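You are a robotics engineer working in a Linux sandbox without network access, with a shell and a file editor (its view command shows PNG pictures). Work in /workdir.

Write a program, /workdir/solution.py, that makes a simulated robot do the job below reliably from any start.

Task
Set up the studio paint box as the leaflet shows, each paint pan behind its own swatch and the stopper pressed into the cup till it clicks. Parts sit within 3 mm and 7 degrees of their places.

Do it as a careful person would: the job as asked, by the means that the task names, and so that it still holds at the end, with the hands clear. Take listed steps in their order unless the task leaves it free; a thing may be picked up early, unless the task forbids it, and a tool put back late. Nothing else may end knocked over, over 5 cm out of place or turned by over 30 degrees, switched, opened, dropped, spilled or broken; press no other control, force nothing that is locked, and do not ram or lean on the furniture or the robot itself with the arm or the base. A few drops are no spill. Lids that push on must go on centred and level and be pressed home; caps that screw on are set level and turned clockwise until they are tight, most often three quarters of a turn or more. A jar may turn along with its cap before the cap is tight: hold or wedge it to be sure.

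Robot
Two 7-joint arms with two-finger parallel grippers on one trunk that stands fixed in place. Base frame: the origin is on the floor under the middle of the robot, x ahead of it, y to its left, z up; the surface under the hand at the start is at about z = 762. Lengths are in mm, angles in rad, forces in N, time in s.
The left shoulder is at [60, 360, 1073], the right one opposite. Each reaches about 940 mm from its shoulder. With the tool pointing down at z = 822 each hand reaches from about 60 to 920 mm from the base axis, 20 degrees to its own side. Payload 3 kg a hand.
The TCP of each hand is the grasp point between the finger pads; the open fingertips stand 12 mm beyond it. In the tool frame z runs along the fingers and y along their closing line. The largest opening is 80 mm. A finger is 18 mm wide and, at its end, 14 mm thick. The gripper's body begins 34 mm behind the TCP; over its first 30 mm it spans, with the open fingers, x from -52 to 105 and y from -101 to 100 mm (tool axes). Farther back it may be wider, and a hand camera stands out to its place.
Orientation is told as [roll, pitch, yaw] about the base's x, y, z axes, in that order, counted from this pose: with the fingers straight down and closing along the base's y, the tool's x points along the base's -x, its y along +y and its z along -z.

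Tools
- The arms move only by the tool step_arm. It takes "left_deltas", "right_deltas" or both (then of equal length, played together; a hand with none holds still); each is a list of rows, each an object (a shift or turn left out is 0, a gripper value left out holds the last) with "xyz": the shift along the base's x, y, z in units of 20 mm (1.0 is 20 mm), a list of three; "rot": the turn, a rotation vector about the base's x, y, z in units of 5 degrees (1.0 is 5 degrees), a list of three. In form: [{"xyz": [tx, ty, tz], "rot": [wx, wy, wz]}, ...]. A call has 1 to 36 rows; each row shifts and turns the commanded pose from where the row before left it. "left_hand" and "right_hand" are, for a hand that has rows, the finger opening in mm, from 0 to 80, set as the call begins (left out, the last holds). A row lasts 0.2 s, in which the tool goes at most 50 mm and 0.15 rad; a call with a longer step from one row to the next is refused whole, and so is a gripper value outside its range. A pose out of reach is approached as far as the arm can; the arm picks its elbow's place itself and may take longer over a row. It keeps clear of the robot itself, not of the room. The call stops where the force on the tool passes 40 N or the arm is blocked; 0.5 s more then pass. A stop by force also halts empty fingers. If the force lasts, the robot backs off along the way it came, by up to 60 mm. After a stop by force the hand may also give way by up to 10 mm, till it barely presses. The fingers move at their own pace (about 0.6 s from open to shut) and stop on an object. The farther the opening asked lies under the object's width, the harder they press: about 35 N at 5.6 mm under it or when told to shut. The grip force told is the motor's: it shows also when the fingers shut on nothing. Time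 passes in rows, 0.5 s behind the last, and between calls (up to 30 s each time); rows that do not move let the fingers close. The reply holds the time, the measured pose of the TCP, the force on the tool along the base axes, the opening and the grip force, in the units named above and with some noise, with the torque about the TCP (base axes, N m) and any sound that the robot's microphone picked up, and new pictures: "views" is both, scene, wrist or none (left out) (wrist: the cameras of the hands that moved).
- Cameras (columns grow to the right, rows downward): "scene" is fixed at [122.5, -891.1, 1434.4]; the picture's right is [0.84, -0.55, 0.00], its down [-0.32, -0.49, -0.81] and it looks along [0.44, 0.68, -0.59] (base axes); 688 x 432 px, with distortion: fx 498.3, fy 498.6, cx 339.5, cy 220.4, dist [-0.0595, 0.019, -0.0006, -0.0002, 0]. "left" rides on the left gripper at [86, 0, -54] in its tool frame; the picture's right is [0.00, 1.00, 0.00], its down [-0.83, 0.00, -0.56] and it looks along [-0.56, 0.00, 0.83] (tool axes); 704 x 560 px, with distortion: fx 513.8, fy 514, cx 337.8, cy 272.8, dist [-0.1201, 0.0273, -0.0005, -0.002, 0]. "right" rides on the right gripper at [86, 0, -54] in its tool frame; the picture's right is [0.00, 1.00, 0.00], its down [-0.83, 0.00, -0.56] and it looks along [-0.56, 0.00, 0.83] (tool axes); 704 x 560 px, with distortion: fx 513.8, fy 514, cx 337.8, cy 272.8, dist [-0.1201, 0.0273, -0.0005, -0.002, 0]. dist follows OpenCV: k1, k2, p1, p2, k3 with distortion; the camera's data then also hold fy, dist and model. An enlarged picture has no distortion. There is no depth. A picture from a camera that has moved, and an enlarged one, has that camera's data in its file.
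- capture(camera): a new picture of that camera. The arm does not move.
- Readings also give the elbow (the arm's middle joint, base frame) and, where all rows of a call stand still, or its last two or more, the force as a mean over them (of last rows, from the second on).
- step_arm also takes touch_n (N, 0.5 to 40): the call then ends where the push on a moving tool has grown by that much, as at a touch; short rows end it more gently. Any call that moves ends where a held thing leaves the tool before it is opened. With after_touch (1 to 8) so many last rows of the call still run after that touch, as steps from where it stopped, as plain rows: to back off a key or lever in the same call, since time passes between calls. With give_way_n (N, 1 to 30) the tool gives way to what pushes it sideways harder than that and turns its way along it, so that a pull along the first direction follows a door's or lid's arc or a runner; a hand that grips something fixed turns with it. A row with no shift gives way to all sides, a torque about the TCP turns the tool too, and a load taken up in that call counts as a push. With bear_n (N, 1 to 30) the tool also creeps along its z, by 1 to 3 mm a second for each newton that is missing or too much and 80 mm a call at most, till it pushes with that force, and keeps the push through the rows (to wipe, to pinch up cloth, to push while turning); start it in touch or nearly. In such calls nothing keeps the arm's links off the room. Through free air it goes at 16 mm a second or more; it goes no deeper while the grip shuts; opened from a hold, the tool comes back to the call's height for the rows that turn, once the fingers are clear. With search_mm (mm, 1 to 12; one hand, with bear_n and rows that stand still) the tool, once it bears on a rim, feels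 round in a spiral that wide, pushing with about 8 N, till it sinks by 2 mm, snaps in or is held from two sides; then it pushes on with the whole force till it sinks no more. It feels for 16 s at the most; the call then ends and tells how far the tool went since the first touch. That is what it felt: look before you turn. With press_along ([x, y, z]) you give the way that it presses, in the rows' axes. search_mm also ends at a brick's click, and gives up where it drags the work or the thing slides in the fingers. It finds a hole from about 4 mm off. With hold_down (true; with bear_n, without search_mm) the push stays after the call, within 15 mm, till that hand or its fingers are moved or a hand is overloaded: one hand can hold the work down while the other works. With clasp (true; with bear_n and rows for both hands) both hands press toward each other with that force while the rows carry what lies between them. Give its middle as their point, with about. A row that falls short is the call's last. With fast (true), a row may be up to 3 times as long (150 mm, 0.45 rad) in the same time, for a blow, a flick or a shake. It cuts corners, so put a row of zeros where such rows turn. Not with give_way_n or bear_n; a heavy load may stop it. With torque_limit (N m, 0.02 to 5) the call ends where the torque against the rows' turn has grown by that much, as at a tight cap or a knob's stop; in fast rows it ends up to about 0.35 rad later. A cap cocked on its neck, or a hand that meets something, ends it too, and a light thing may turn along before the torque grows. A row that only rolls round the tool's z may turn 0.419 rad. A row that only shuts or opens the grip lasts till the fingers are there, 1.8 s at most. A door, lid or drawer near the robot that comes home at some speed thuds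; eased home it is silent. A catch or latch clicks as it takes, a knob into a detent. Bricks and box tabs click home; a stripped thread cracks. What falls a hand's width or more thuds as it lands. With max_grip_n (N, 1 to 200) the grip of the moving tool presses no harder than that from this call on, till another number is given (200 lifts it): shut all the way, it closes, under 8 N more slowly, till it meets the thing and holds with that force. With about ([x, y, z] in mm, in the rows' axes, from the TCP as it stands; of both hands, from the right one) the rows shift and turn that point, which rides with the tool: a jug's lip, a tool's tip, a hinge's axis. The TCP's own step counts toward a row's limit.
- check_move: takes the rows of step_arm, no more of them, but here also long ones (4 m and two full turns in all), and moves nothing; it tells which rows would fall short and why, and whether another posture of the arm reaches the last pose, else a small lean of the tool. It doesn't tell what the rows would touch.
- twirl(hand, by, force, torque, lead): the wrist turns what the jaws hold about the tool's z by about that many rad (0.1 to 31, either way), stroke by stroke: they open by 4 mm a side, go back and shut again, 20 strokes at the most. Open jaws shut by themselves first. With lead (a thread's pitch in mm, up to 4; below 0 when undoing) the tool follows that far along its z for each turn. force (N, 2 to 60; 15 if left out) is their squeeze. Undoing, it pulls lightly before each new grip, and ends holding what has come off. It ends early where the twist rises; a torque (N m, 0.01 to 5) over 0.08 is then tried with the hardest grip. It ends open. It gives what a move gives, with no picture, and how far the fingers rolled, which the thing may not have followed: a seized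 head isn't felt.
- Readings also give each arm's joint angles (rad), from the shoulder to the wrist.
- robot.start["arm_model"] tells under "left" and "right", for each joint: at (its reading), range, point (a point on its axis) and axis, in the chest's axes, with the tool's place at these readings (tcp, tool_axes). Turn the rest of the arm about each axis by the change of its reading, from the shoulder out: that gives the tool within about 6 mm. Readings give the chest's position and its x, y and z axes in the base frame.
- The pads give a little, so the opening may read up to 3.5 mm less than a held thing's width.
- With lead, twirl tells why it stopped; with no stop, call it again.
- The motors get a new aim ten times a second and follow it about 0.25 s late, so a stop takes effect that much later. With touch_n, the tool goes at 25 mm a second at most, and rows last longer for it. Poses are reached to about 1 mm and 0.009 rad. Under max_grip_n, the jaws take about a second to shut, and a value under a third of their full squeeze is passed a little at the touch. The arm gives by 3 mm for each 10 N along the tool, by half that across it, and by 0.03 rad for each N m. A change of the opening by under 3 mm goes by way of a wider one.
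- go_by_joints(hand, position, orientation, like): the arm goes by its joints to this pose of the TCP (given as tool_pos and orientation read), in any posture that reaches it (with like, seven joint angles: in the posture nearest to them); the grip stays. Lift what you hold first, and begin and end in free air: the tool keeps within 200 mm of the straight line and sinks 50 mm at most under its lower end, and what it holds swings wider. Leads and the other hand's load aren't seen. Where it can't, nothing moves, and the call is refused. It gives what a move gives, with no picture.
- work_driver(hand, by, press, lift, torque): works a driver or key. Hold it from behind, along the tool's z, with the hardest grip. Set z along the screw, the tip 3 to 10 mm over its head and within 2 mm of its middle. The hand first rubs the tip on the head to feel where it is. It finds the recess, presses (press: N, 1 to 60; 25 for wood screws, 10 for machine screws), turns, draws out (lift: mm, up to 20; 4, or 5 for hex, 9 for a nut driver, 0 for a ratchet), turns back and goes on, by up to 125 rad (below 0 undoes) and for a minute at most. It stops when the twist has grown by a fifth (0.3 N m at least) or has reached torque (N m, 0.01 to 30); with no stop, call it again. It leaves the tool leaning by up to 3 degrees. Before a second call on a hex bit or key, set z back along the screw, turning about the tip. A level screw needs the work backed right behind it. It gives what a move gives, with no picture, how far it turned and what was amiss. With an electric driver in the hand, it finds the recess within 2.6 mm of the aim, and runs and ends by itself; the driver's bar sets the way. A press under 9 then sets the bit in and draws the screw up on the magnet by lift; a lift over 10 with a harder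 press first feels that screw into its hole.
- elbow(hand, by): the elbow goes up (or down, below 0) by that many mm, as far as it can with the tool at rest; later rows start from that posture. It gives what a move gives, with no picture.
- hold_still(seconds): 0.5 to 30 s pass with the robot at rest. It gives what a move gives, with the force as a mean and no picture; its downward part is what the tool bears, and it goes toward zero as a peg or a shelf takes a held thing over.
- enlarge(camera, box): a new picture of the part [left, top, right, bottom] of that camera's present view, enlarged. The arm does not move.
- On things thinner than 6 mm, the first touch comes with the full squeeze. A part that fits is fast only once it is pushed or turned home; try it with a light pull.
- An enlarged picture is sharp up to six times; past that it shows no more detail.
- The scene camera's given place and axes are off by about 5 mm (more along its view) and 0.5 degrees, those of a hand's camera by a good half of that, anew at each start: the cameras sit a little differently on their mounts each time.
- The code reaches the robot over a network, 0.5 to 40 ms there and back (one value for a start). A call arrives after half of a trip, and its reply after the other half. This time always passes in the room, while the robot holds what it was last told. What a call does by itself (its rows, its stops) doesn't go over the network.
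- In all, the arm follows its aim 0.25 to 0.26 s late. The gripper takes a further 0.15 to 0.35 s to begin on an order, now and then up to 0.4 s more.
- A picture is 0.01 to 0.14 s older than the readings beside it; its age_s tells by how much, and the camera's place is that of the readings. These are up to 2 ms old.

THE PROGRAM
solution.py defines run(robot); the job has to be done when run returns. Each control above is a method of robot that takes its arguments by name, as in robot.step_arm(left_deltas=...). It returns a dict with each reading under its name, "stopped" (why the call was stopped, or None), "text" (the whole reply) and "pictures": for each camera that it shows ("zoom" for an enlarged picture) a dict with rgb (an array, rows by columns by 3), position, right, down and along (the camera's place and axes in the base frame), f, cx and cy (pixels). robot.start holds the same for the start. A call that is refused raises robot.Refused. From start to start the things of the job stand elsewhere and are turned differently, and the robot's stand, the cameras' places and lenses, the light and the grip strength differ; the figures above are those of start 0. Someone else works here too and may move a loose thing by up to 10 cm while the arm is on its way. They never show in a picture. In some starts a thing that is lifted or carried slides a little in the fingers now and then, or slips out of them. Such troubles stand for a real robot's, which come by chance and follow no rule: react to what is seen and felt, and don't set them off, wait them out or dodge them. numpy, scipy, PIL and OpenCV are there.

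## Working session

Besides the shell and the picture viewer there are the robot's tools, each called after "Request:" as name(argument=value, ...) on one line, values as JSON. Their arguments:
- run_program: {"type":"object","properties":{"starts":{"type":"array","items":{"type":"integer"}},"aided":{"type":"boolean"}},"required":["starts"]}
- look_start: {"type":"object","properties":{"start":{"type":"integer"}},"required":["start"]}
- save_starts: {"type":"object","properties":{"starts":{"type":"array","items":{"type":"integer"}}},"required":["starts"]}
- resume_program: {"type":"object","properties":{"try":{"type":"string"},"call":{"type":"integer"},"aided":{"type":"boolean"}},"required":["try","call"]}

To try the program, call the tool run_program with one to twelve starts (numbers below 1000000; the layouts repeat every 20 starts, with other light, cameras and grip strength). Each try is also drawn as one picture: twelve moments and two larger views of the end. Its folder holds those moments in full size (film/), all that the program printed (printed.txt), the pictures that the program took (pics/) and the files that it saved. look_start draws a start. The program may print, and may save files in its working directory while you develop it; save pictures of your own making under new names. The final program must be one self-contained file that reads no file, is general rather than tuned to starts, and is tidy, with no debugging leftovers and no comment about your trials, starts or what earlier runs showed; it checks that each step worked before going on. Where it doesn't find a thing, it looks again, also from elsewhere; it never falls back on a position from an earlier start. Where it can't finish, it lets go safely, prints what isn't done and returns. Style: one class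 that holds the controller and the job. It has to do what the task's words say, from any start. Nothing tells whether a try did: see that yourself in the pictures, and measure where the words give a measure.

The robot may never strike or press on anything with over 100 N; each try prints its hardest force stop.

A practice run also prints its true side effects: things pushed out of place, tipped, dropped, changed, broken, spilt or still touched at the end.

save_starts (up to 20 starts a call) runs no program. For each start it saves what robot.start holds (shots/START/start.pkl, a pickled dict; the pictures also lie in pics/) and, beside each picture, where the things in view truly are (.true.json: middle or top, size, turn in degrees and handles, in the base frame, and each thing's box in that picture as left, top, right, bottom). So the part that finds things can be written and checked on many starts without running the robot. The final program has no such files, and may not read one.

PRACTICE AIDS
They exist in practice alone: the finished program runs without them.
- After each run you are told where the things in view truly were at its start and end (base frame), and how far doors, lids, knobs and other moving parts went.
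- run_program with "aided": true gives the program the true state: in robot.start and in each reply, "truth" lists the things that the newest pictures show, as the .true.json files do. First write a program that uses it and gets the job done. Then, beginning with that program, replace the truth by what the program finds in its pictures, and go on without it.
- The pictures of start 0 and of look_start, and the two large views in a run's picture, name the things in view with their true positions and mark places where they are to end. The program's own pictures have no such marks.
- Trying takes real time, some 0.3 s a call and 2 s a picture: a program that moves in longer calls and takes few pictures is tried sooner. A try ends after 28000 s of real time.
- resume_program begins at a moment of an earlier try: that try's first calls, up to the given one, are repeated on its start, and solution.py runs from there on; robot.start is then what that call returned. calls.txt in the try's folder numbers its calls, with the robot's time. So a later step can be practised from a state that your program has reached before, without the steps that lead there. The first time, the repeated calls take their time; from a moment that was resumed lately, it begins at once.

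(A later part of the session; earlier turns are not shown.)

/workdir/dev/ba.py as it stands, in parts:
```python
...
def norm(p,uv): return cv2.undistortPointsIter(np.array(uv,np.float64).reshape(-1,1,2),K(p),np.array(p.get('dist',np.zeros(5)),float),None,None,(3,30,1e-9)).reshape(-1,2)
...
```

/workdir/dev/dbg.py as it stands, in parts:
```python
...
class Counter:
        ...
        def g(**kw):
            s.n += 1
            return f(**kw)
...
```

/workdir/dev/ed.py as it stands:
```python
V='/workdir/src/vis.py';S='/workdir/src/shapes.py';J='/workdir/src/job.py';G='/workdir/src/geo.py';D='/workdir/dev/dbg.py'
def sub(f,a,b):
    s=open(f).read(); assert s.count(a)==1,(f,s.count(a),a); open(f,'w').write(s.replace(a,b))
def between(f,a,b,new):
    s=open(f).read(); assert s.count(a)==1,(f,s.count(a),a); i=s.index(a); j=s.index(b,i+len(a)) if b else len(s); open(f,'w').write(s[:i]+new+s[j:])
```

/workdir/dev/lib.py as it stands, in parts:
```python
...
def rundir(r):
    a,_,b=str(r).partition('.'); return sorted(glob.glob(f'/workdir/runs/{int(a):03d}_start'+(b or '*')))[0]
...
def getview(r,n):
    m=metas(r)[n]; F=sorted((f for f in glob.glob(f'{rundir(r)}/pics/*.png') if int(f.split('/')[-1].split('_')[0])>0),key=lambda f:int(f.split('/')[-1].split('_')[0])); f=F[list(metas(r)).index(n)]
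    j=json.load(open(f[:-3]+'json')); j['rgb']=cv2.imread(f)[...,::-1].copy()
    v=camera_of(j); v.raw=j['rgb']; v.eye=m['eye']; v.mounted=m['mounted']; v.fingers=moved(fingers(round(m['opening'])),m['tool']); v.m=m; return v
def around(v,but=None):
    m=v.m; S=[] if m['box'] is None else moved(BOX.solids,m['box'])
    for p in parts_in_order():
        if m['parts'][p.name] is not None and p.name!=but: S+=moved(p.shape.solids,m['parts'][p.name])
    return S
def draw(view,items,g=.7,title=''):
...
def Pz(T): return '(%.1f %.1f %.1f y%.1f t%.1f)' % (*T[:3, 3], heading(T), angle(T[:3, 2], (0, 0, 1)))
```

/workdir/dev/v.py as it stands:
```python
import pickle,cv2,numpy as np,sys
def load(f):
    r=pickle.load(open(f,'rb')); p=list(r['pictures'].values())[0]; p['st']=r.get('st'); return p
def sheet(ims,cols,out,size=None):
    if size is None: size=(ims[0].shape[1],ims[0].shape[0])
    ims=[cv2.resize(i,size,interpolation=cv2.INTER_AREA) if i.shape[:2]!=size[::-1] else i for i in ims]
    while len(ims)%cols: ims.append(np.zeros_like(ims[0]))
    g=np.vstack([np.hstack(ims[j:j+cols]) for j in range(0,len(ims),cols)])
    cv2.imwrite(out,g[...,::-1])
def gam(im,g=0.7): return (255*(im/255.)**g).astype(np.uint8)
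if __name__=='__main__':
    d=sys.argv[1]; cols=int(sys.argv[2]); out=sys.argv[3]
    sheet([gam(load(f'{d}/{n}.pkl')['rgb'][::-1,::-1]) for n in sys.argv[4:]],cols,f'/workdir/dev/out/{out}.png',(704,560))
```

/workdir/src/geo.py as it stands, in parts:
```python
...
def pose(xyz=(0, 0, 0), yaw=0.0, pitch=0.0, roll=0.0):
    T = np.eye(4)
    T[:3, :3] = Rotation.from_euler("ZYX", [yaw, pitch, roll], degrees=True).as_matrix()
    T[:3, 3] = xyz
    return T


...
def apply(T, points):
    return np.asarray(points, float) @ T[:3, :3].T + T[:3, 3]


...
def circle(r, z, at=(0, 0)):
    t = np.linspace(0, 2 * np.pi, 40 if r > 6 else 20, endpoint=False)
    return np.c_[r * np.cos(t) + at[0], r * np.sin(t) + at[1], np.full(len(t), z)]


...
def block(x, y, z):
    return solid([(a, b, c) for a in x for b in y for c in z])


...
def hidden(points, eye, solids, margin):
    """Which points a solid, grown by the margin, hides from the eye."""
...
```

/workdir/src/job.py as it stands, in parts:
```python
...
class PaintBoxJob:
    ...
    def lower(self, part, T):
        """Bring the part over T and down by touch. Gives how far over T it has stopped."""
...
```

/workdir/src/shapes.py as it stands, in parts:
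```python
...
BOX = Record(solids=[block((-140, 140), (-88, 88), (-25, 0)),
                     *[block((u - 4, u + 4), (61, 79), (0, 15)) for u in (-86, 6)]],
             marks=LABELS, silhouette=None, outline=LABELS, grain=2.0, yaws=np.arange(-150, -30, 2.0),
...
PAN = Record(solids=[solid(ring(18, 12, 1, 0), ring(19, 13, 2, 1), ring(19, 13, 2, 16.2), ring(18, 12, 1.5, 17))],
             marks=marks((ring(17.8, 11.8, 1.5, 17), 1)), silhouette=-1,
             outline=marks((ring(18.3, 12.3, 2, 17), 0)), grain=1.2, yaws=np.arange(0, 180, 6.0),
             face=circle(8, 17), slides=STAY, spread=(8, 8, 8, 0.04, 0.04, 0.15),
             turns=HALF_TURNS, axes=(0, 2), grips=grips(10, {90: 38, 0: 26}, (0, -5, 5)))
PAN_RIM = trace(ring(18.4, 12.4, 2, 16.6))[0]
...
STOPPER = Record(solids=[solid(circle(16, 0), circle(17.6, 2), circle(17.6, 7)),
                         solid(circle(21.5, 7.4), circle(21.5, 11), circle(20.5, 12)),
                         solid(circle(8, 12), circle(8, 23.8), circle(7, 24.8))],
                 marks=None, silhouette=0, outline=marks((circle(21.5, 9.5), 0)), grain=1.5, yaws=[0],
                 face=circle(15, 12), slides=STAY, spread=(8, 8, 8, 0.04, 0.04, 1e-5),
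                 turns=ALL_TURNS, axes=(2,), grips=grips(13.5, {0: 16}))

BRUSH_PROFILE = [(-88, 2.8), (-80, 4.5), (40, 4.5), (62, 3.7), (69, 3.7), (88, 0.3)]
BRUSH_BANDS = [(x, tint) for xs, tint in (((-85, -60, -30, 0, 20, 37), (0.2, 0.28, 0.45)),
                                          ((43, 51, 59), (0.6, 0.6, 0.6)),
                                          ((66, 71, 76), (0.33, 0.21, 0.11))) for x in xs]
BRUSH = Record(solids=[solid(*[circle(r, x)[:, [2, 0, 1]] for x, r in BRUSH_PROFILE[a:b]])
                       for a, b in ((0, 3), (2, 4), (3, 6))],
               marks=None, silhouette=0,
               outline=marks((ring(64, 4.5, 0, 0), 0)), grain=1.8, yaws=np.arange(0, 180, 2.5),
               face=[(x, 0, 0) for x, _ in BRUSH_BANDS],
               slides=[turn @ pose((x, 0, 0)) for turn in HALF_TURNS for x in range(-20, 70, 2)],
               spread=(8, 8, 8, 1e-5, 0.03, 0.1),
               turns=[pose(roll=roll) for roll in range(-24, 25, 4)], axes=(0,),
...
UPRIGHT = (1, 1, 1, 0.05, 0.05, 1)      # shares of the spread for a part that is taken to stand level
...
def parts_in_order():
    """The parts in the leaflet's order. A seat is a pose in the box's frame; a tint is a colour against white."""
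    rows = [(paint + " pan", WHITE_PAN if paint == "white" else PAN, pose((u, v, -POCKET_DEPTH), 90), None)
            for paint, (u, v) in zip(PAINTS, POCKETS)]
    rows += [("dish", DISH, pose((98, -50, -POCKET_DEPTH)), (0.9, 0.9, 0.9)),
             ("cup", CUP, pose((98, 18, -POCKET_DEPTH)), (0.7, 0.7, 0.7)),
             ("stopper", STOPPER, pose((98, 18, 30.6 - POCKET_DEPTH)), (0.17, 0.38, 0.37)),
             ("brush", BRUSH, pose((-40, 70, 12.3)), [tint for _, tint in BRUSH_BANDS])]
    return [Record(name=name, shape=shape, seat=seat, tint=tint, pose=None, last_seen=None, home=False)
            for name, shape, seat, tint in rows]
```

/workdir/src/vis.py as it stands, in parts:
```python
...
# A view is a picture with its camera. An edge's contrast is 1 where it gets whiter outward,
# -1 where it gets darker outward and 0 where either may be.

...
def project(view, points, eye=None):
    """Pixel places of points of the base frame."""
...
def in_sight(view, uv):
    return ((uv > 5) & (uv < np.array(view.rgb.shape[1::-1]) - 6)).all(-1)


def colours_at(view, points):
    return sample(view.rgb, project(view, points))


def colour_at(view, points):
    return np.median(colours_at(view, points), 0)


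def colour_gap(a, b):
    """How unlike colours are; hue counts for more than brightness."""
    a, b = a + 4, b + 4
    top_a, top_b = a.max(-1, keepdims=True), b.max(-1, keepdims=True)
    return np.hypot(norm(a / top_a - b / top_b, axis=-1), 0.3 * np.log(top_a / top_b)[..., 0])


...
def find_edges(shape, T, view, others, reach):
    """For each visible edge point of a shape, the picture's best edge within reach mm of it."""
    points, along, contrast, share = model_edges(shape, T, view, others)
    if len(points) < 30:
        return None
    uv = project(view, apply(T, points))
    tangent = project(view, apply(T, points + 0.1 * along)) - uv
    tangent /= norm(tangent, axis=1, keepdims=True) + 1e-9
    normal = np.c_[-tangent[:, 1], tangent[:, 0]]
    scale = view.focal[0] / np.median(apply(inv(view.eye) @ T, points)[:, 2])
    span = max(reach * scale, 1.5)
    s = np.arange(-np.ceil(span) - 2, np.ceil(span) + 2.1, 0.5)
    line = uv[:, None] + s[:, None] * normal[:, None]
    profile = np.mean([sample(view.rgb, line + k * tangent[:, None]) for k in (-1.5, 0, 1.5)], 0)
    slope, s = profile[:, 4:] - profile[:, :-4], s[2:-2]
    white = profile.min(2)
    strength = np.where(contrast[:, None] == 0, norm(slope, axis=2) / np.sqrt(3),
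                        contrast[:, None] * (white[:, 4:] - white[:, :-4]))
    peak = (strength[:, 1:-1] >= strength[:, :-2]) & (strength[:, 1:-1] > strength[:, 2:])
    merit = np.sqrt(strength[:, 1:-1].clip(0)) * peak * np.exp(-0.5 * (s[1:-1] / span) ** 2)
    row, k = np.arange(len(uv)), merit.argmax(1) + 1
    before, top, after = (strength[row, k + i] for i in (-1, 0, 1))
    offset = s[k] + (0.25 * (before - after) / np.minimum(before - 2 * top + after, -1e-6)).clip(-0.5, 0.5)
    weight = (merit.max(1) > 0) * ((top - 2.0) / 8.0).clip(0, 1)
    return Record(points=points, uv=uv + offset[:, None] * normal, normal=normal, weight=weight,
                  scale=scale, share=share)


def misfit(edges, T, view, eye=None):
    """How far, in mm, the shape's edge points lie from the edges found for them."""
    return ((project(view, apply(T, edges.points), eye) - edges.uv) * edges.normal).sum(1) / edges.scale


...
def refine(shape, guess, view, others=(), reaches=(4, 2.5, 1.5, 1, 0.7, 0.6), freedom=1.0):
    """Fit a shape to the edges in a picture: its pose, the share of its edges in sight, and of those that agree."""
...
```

View /workdir/dev/out/a.png

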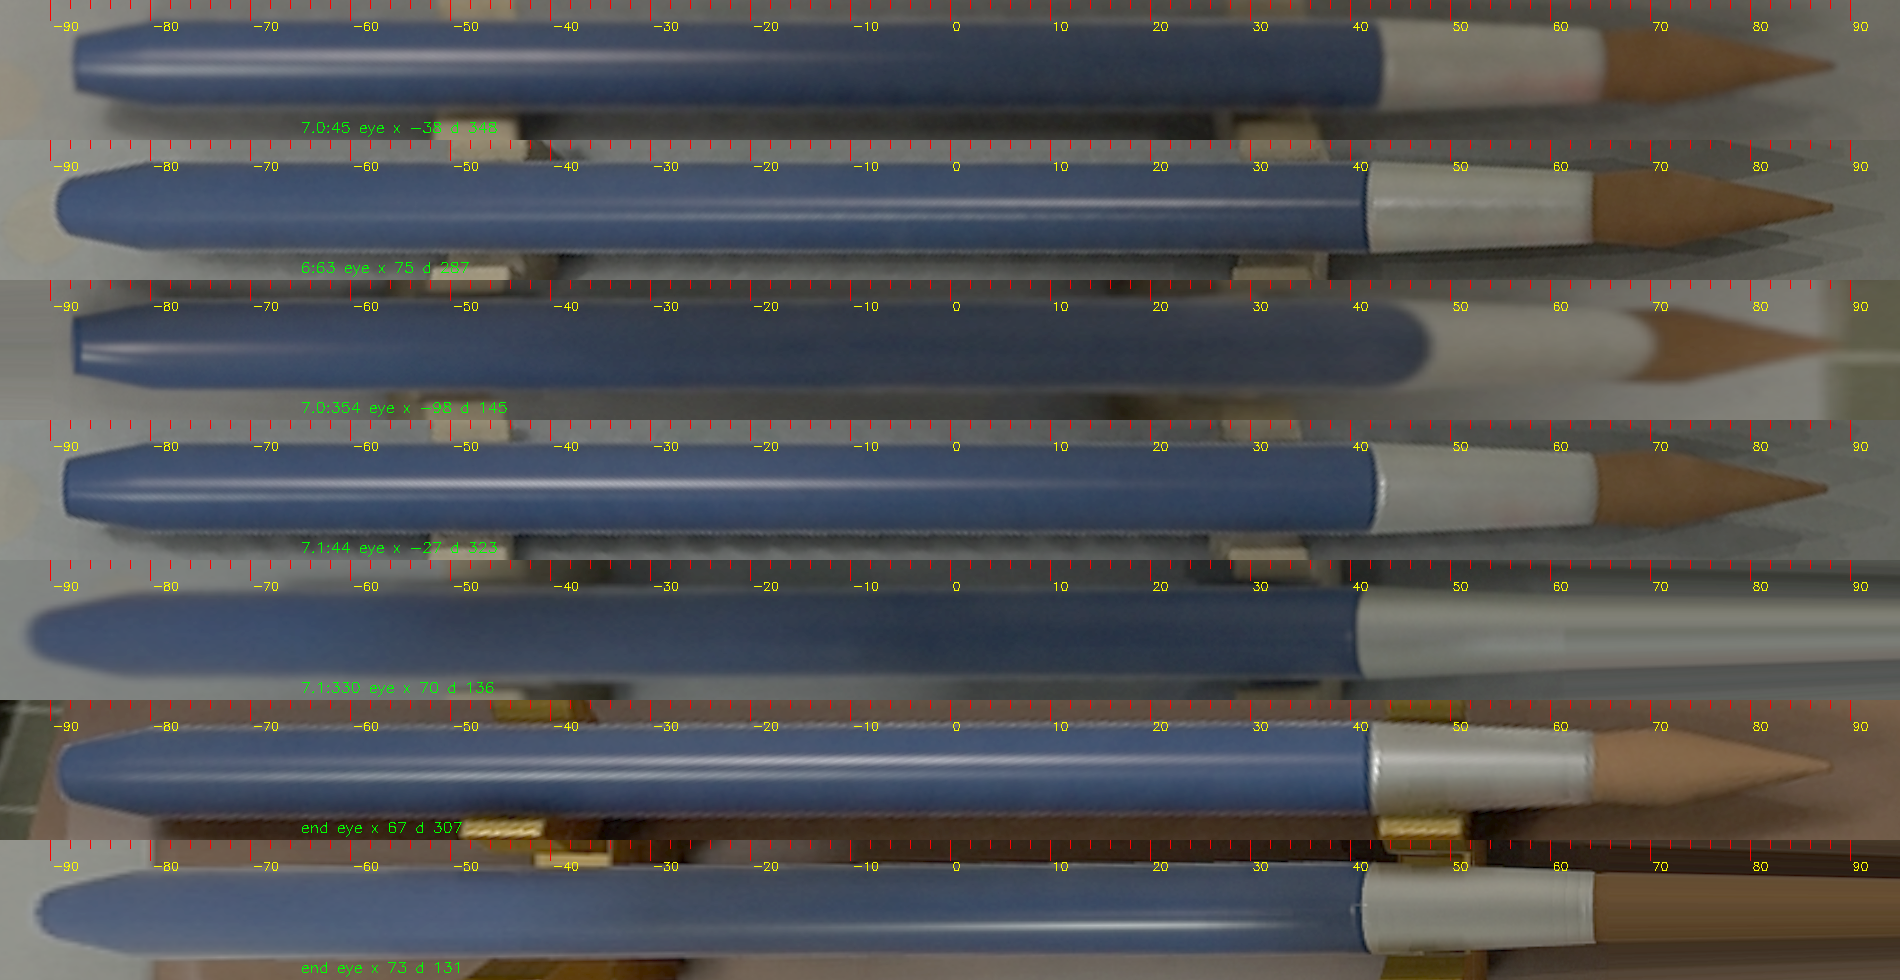

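View /workdir/dev/out/b.png

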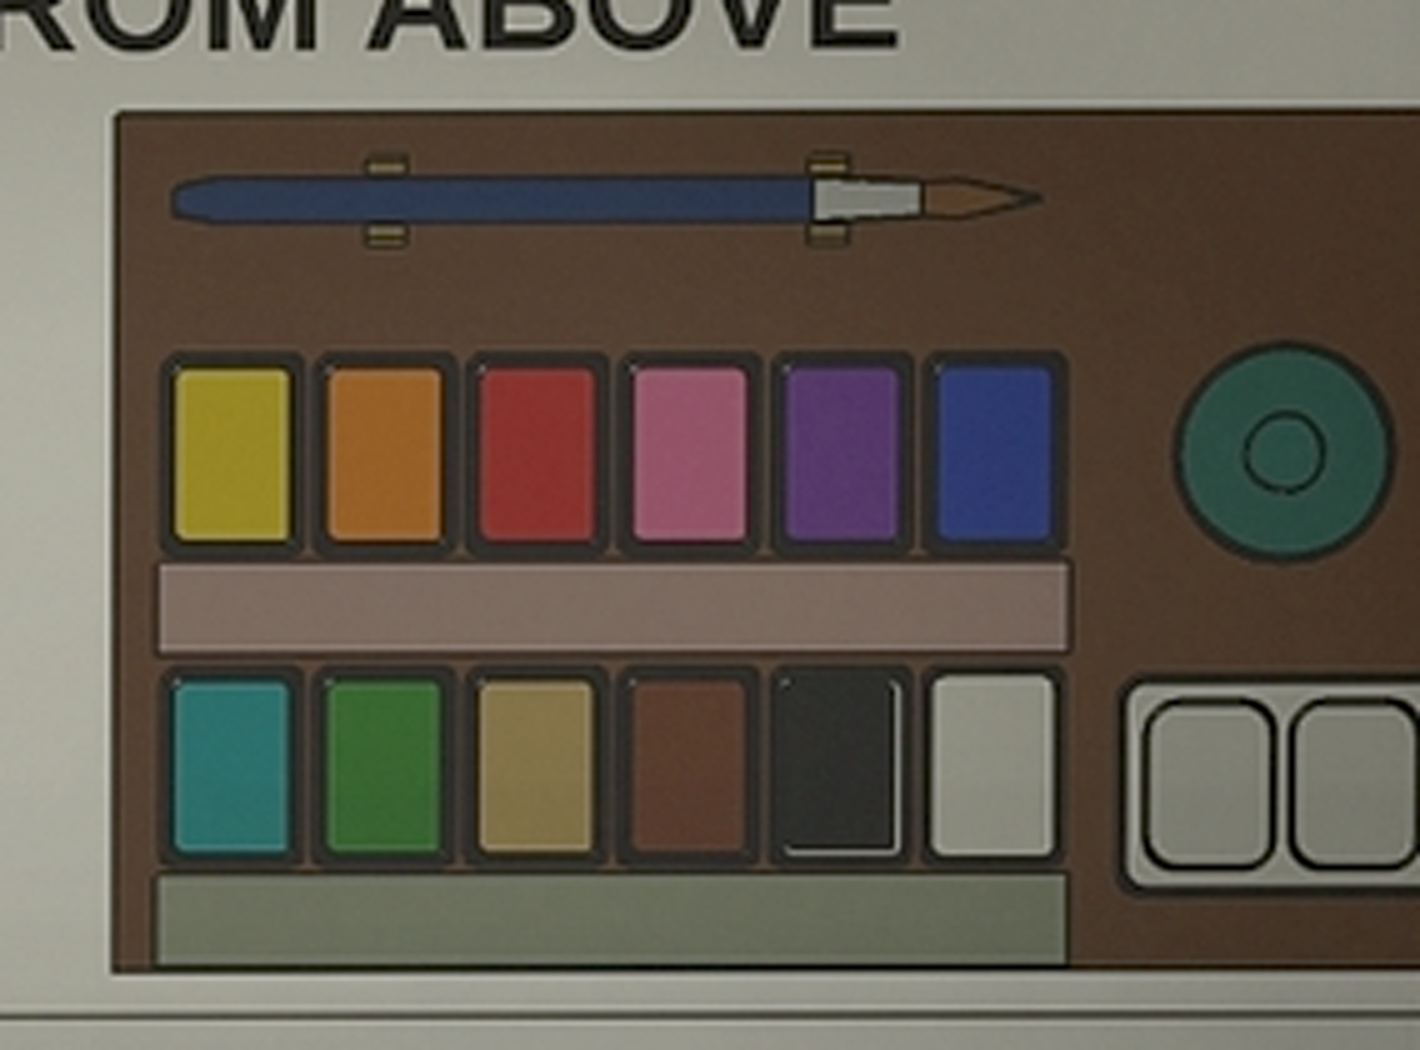

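```bash
cd /workdir/dev; python3 - <<'E'
from ed import *
sub(S,"(40, 4.5), (62, 3.7), (69, 3.7), (88, 0.3)]","(42.3, 4.5), (64.3, 3.5), (70.5, 3.7), (88, 0.3)]")
sub(S,"(-85, -60, -30, 0, 20, 37)","(-85, -60, -30, 0, 20, 39)")
sub(S,"(43, 51, 59)","(46, 53, 61)")
sub(S,"(66, 71, 76)","(68, 73, 78)")
sub(S,"(-40, 70, 12.3)","(-40, 70, 12.5)")
sub(S,"block((u - 4, u + 4), (61, 79), (0, 15)) for u in (-86, 6)","block((u - 4.5, u + 4.5), (61, 79), (0, 15)) for u in (-85, 5)")
E
cat > t17.py <<'E'
from lib import *
import re
for r in ('7.0','7.1'):
    txt=open(rundir(r)+'/printed.txt').read()
    for m in re.finditer(r'\[(\d+) t\S+ r\S+\]   see BRUSH (\S+) (.*)',txt):
        n=int(m[1]); v=getview(r,n); g=v.m['log'][0][1]; o=around(v,'brush')
        if v.m['log'][0][3]==0: continue
        u=refine(BRUSH,g,v,o,freedom=UPRIGHT); f=refine(BRUSH,u.pose,v,o)
        p=parts_in_order()[-1]; pts=apply(f.pose,BRUSH.face); ok=in_sight(v,project(v,pts))&~hidden(pts,v.eye[:3,3],v.fingers,1)
        cg=colour_gap(colours_at(v,pts),v.m['white']*np.array(p.tint))
        print(r,n,Pz(u.pose),'%.2f %.2f v%.2f'%(u.score,f.score,f.share),'col %.2f'%cg[ok].mean(),ok.sum())
for r in ('7.0','7.1'):
    txt=open(rundir(r)+'/printed.txt').read()
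    print(re.findall(r'tints (.*)',txt))
    for name in ('brown','beige','orange','yellow'):
        out=[]
        for m in re.finditer(r'\[(\d+) t\S+ r\S+\]   see PAN %s'%name,txt):
            v=getview(r,int(m[1])); T=v.m['log'][0][2]
            c=colour_at(v,apply(T,PAN.face)); rim=colour_at(v,apply(T,PAN_RIM)); out.append(((c/rim*100).astype(int).tolist(),int(rim[1])))
        print(name,out)
E
python3 t17.py
```

```text
7.0 45 (636.0 89.6 780.7 y-90.1 t0.0) 0.80 0.80 v0.95 col 0.12 12
7.0 46 (568.2 303.8 777.4 y178.9 t0.0) 0.55 0.53 v0.96 col 0.31 12
7.0 48 (568.4 305.1 775.2 y179.0 t0.0) 0.55 0.55 v0.96 col 0.31 12
7.0 354 (635.7 89.6 782.0 y-90.0 t0.0) 0.87 0.85 v0.95 col 0.19 12
7.0 373 (587.7 -144.9 798.5 y-87.5 t1.8) 0.80 0.85 v0.88 col 0.16 12
7.0 376 (587.7 -144.3 798.8 y-87.3 t1.8) 0.96 0.97 v0.68 col 0.09 9
7.0 393 (587.3 -141.1 798.4 y-86.9 t0.8) 0.93 0.94 v0.71 col 0.10 9
7.0 395 (587.3 -141.1 798.5 y-86.9 t0.8) 0.96 0.98 v0.71 col 0.10 9
7.0 411 (587.2 -140.1 798.3 y-86.8 t1.2) 0.93 0.93 v0.71 col 0.08 9
7.0 429 (586.5 -140.1 800.0 y-86.8 t0.9) 0.78 0.86 v0.94 col 0.11 12
7.0 454 (568.7 306.1 773.8 y179.0 t0.0) 0.56 0.55 v0.95 col 0.32 12
7.0 455 (568.6 301.4 781.9 y178.9 t0.0) 0.54 0.56 v0.95 col 0.31 12
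7.0 460 (682.1 301.5 778.2 y-1.2 t0.0) 0.56 0.56 v0.95 col 0.24 12
7.0 461 (590.6 308.7 769.3 y178.8 t0.0) 0.68 0.69 v0.60 col 0.15 5
7.0 464 (574.4 308.7 790.1 y175.4 t0.0) 0.60 0.57 v0.95 col 0.25 12
7.0 498 (580.3 314.3 775.8 y175.7 t0.0) 0.59 0.58 v0.96 col 0.32 12
7.1 44 (684.7 40.3 781.0 y-89.2 t0.0) 0.55 0.55 v0.95 col 0.07 12
7.1 46 (643.6 254.2 777.0 y178.8 t0.0) 0.67 0.67 v0.74 col 0.28 7
7.1 330 (684.9 40.5 782.1 y-90.0 t0.0) 0.78 0.78 v0.79 col 0.14 8
7.1 346 (689.1 -202.8 798.2 y-89.7 t8.2) 0.88 0.89 v0.73 col 0.09 9
7.1 364 (683.1 -202.5 809.6 y-89.6 t0.1) 0.88 0.90 v0.93 col 0.16 11
7.1 397 (727.6 254.0 790.7 y-2.2 t0.0) 0.76 0.77 v0.89 col 0.27 8
7.1 398 (724.8 254.0 790.7 y-2.2 t0.0) 0.76 0.77 v0.90 col 0.24 9
7.1 426 (619.9 256.1 770.7 y-180.0 t0.0) 0.61 0.61 v0.95 col 0.37 12
7.1 434 (732.6 258.5 774.7 y-2.9 t0.0) 0.55 0.61 v0.95 col 0.31 12
7.1 435 (687.6 263.8 772.9 y0.5 t0.0) 0.42 0.51 v0.95 col 0.49 12
['[[100, 89, 19], [100, 58, 19], [88, 23, 21], [99, 48, 75], [50, 27, 79], [19, 31, 92], [21, 70, 79], [29, 63, 27], [87, 73, 48], [51, 31, 23], [18, 19, 20], [101, 103, 107]]', '[[101, 91, 13], [100, 57, 12], [89, 18, 16], [100, 47, 75], [49, 25, 80], [17, 30, 93], [16, 72, 81], [25, 63, 22], [87, 73, 46], [50, 29, 17], [15, 16, 16], [102, 104, 109]]']
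brown [([53, 35, 27], 154), ([49, 32, 25], 150), ([46, 29, 21], 112), ([53, 35, 28], 137)]
beige [([94, 78, 46], 79), ([88, 73, 44], 84), ([81, 67, 39], 100), ([89, 74, 50], 147)]
orange [([104, 57, 17], 109), ([101, 55, 14], 85), ([89, 48, 11], 100), ([106, 60, 26], 142)]
yellow [([105, 91, 19], 159), ([96, 83, 23], 139), ([109, 95, 11], 108), ([89, 78, 18], 126), ([97, 84, 11], 92), ([107, 93, 24], 133)]
['[[102, 92, 17], [101, 58, 17], [90, 21, 20], [100, 48, 75], [50, 26, 80], [18, 31, 93], [21, 73, 81], [29, 64, 27], [88, 74, 49], [51, 32, 22], [18, 19, 20], [102, 104, 108]]', '[[101, 91, 13], [100, 56, 13], [89, 19, 17], [100, 47, 75], [49, 25, 79], [17, 29, 91], [16, 71, 79], [25, 63, 23], [87, 73, 46], [50, 28, 17], [16, 16, 17], [103, 106, 110]]']
brown [([55, 36, 29], 152), ([49, 33, 26], 150), ([50, 30, 21], 122), ([54, 35, 28], 162)]
beige [([88, 73, 46], 133), ([90, 75, 46], 80), ([84, 70, 44], 118), ([90, 75, 50], 171)]
orange [([106, 60, 21], 142), ([105, 58, 17], 83), ([105, 59, 19], 112), ([104, 59, 22], 149)]
yellow [([105, 93, 21], 152), ([109, 95, 20], 142), ([101, 89, 9], 109), ([105, 92, 21], 149)]
```

```bash
cd /workdir/dev; cat > t18.py <<'E'
from lib import *
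ims=[]
for r,n in (('7.1',44),('7.1',330),('7.1',364),('7.1',397)):
    v=getview(r,n); g=v.m['log'][0][1]; o=around(v,'brush'); u=refine(BRUSH,g,v,o,freedom=UPRIGHT)
    im=draw(v,[]); H,W=im.shape[:2]; e=find_edges(BRUSH,u.pose,v,o,.6); m=misfit(e,u.pose,v); uv=[W-1,H-1]-project(v,apply(u.pose,e.points))
    for (a,b),w,d in zip(uv,e.weight,m): cv2.circle(im,(int(a*16),int(b*16)),14,(0,255,0) if w>.1 and abs(d)<max(.35,1.2/e.scale) else (255,0,0),-1,cv2.LINE_AA,4)
    ims.append(im)
sheet(ims,2,'out/a.png',(900,716))
E
python3 t18.py
```

```text
(no output)
```

View /workdir/dev/out/a.png

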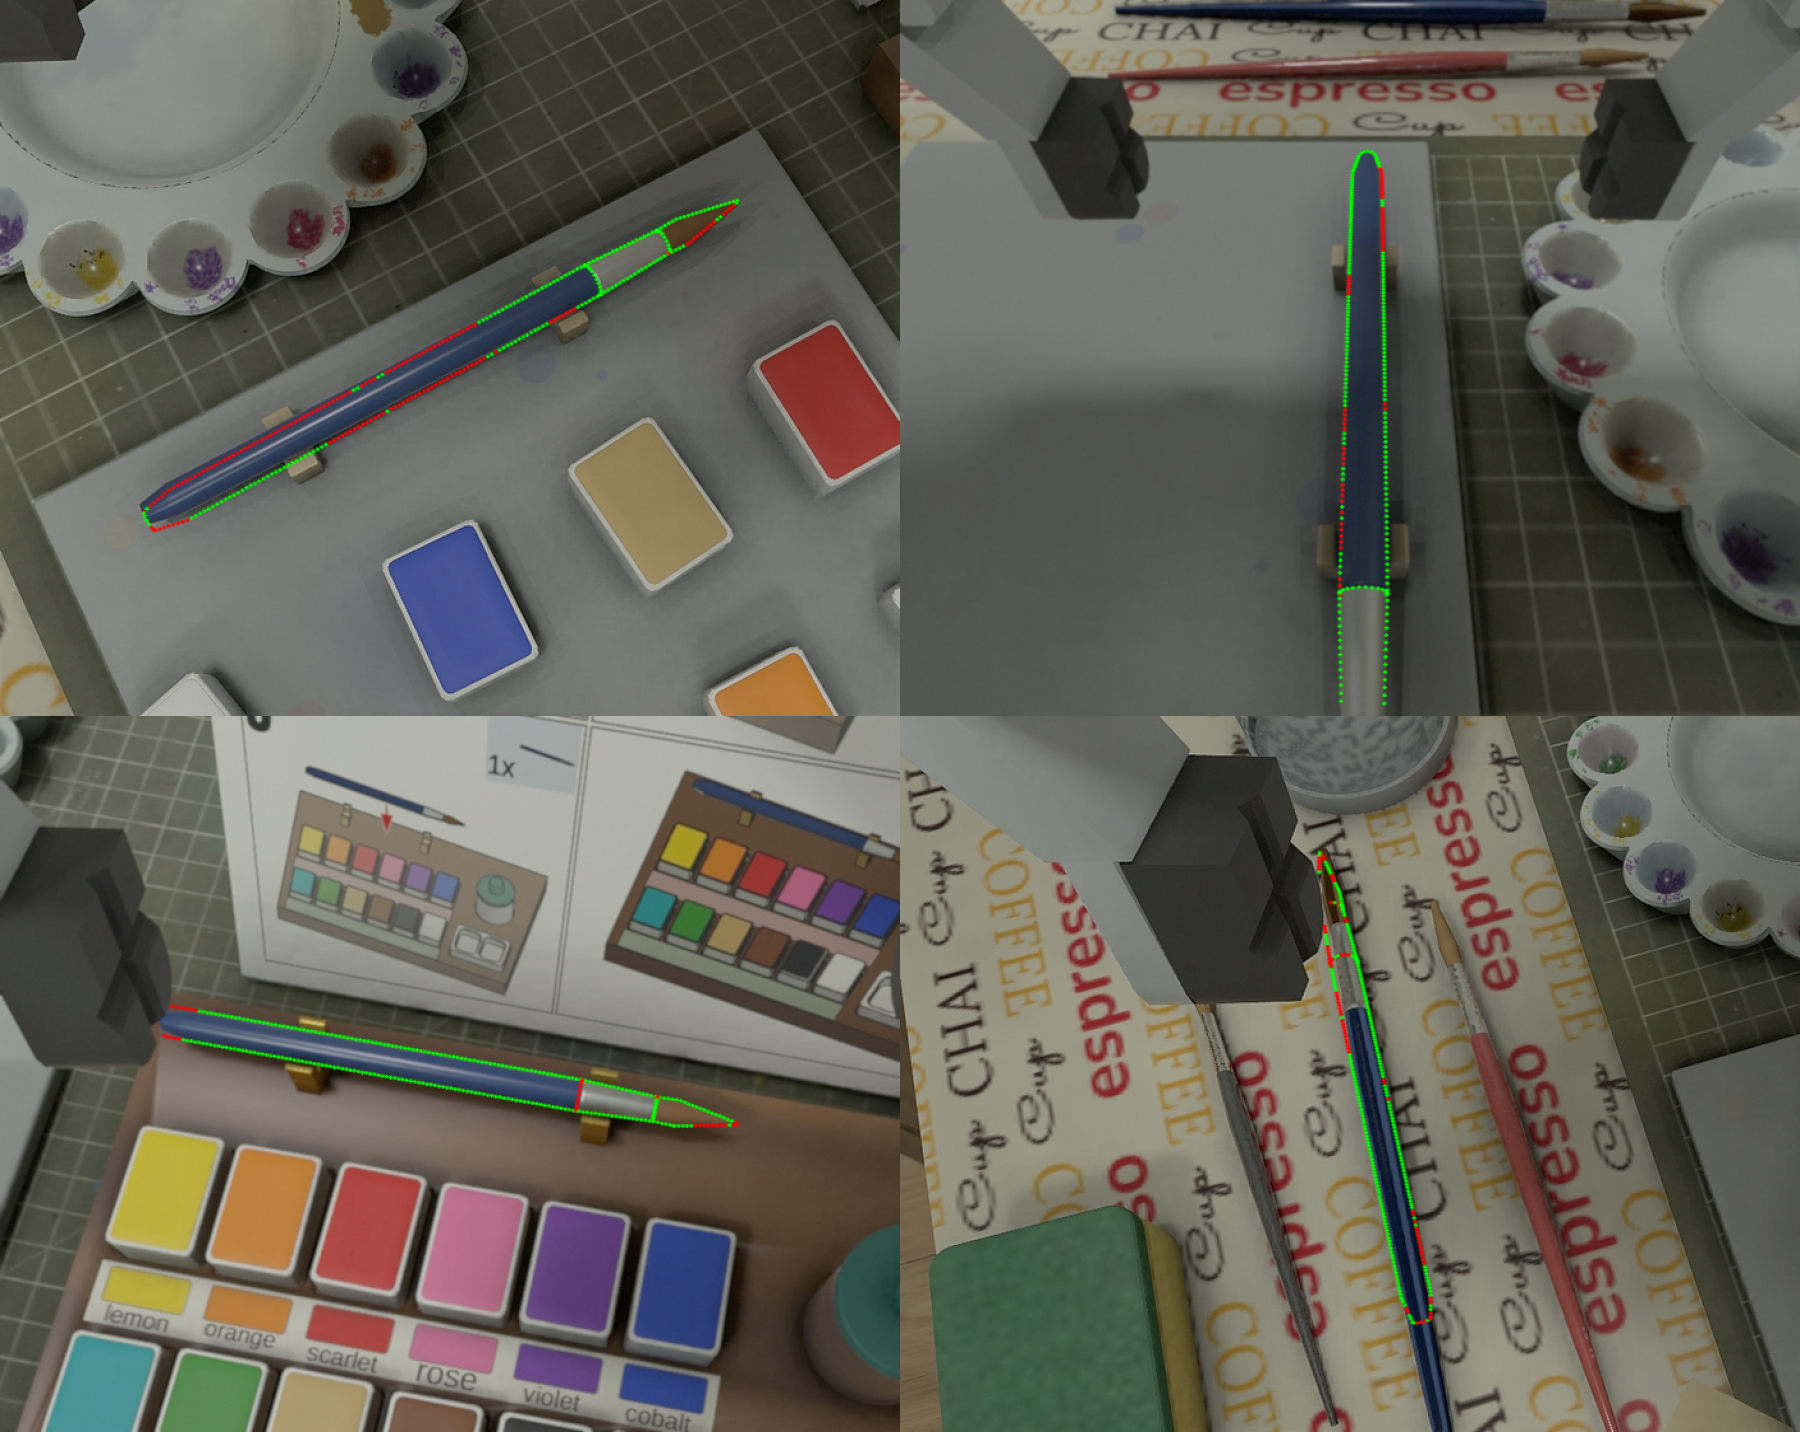

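```bash
cd /workdir/dev; python3 - <<'E'
from ed import *
sub(V,'''    strength = np.where(contrast[:, None] == 0, norm(slope, axis=2) / np.sqrt(3),
                        contrast[:, None] * (white[:, 4:] - white[:, :-4]))''','''    strength = np.where(contrast[:, None] == 0, np.hypot(3 * slope.std(2), 0.4 * slope.mean(2)),
                        contrast[:, None] * (white[:, 4:] - white[:, :-4]))''')
sub(V,"-1 where it gets darker outward and 0 where either may be.","-1 where it gets darker outward and 0 where above all the hue changes.")
sub(S,"spread=(8, 8, 8, 1e-5, 0.03, 0.1)","spread=(8, 1.2, 1.2, 1e-5, 0.03, 0.1)")
E
cat > t19.py <<'E'
from lib import *
import re
for r in ('7.0','7.1'):
    txt=open(rundir(r)+'/printed.txt').read()
    for m in re.finditer(r'\[(\d+) t\S+ r\S+\]   see (BRUSH|STOPPER) (\S+) (.*)',txt):
        n=int(m[1]); v=getview(r,n); g=v.m['log'][0][1]; o=around(v,m[2].lower()); sh=globals()[m[2]]
        if v.m['log'][0][3]==0 or g[1,3]>200: continue
        u=refine(sh,g,v,o,freedom=UPRIGHT); f=refine(sh,u.pose,v,o)
        print(r,n,m[2],Pz(u.pose),Pz(f.pose),'%.2f %.2f v%.2f'%(u.score,f.score,f.share))
E
python3 t19.py
```

```text
7.0 45 BRUSH (639.2 88.0 775.0 y-90.1 t0.0) (639.3 88.3 774.9 y-91.7 t3.0) 0.89 0.94 v0.95
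7.0 55 STOPPER (603.1 -551.2 767.5 y0.0 t0.0) (602.9 -551.1 767.8 y0.0 t0.4) 0.97 0.97 v0.64
7.0 335 STOPPER (602.5 -550.9 768.6 y0.0 t0.0) (602.4 -551.0 768.8 y-0.0 t0.3) 0.90 0.91 v0.64
7.0 351 STOPPER (542.9 -282.8 807.4 y47.9 t1.7) (542.6 -283.0 807.8 y47.9 t0.8) 0.93 0.99 v0.63
7.0 354 BRUSH (635.6 89.4 781.4 y-90.0 t0.0) (635.5 89.3 780.0 y-90.0 t1.7) 0.90 0.98 v0.95
7.0 373 BRUSH (587.5 -144.8 798.8 y-87.4 t1.8) (587.5 -144.8 798.9 y-87.4 t1.8) 0.95 0.95 v0.82
7.0 376 BRUSH (587.7 -144.2 798.7 y-87.2 t1.8) (587.7 -144.1 798.4 y-87.2 t1.8) 1.00 1.00 v0.66
7.0 393 BRUSH (587.2 -141.1 798.2 y-86.8 t0.8) (587.2 -141.2 798.5 y-86.8 t0.9) 0.99 0.99 v0.71
7.0 395 BRUSH (587.2 -141.1 798.4 y-86.8 t0.8) (587.2 -141.2 798.6 y-86.8 t0.9) 0.98 0.98 v0.71
7.0 411 BRUSH (587.1 -140.1 798.1 y-86.7 t1.2) (587.1 -140.2 798.4 y-86.7 t1.2) 0.98 0.98 v0.70
7.0 428 STOPPER (543.3 -283.3 807.2 y-86.9 t0.9) (543.2 -283.3 807.4 y-86.9 t0.8) 0.94 0.94 v0.64
7.0 429 BRUSH (587.5 -139.9 797.8 y-86.7 t0.9) (587.7 -139.9 797.6 y-86.6 t1.0) 1.00 1.00 v0.87
7.1 44 BRUSH (686.9 39.2 776.8 y-90.1 t0.0) (686.9 39.5 776.7 y-90.7 t2.0) 0.92 0.93 v0.95
7.1 56 STOPPER (652.4 -618.1 767.9 y0.0 t0.0) (652.5 -618.2 767.7 y-0.0 t0.5) 0.93 0.93 v0.64
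7.1 310 STOPPER (652.1 -617.5 769.1 y0.0 t0.0) (651.8 -617.6 769.4 y-0.0 t0.7) 0.90 0.94 v0.64
7.1 328 STOPPER (638.1 -343.4 807.9 y45.4 t0.5) (637.8 -343.6 808.2 y45.4 t0.4) 0.85 0.90 v0.55
7.1 330 BRUSH (684.7 40.5 781.9 y-89.9 t0.0) (684.7 40.9 780.8 y-89.9 t0.2) 0.78 0.87 v0.79
7.1 346 BRUSH (688.9 -203.0 798.6 y-89.6 t8.2) (688.9 -203.1 798.9 y-89.7 t8.2) 0.93 0.96 v0.73
7.1 363 STOPPER (638.5 -344.0 807.6 y-89.4 t0.1) (638.4 -343.9 807.7 y-89.4 t0.3) 0.93 0.93 v0.64
7.1 364 BRUSH (689.5 -202.4 797.4 y-89.5 t0.1) (689.6 -202.4 797.2 y-89.9 t0.7) 0.96 0.97 v0.86
```

```bash
cd /workdir/dev; cat > t19.py <<'E'
from lib import *
import re
for r in ('7.0','7.1'):
    txt=open(rundir(r)+'/printed.txt').read()
    for m in re.finditer(r'\[(\d+) t\S+ r\S+\]   see (BRUSH) (\S+) (.*)',txt):
        n=int(m[1]); v=getview(r,n); g=v.m['log'][0][1]; o=around(v,m[2].lower()); sh=globals()[m[2]]
        if v.m['log'][0][3]==0 or g[1,3]>200: continue
        out=[]
        for sp in (1.2,3,8):
            sh.spread=(8,sp,sp,1e-5,.03,.1)
            u=refine(sh,g,v,o,freedom=UPRIGHT); u=refine(sh,u.pose,v,o,freedom=UPRIGHT); out.append('%s %.2f'%(u.pose[:3,3].round(1),u.score))
        print(r,n,*out)
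E
python3 t19.py
```

```text
7.0 45 [639.3  88.  774.9] 0.88 [637.   89.2 779.3] 0.89 [636.4  89.5 780.5] 0.86
7.0 354 [635.6  89.4 781.4] 0.91 [635.6  89.4 781.3] 0.91 [635.6  89.4 781.3] 0.91
7.0 373 [ 587.6 -144.9  798.5] 0.95 [ 587.6 -144.9  798.5] 0.95 [ 587.6 -144.9  798.4] 0.95
7.0 376 [ 587.7 -144.2  798.6] 1.00 [ 587.7 -144.2  798.6] 1.00 [ 587.7 -144.2  798.6] 1.00
7.0 393 [ 587.2 -141.1  798.2] 0.99 [ 587.2 -141.1  798.2] 0.99 [ 587.2 -141.1  798.2] 0.99
7.0 395 [ 587.2 -141.1  798.3] 0.98 [ 587.2 -141.1  798.3] 0.98 [ 587.2 -141.1  798.3] 0.98
7.0 411 [ 587.1 -140.1  798.1] 0.98 [ 587.1 -140.1  798.1] 0.99 [ 587.1 -140.1  798.1] 0.99
7.0 429 [ 587.6 -139.9  797.8] 0.99 [ 587.6 -139.9  797.8] 0.99 [ 587.6 -139.9  797.8] 1.00
7.1 44 [686.8  39.3 777.1] 0.93 [685.6  40.3 781. ] 0.98 [685.6  40.3 781. ] 0.98
7.1 330 [684.7  40.8 781. ] 0.79 [684.7  41.1 779.6] 0.77 [684.7  41.2 779.5] 0.77
7.1 346 [ 688.9 -202.9  798.5] 0.94 [ 688.9 -202.9  798.5] 0.93 [ 688.9 -202.9  798.5] 0.93
7.1 364 [ 689.7 -202.4  796.9] 0.97 [ 690.  -202.4  796.4] 0.96 [ 690.  -202.4  796.3] 0.96
```

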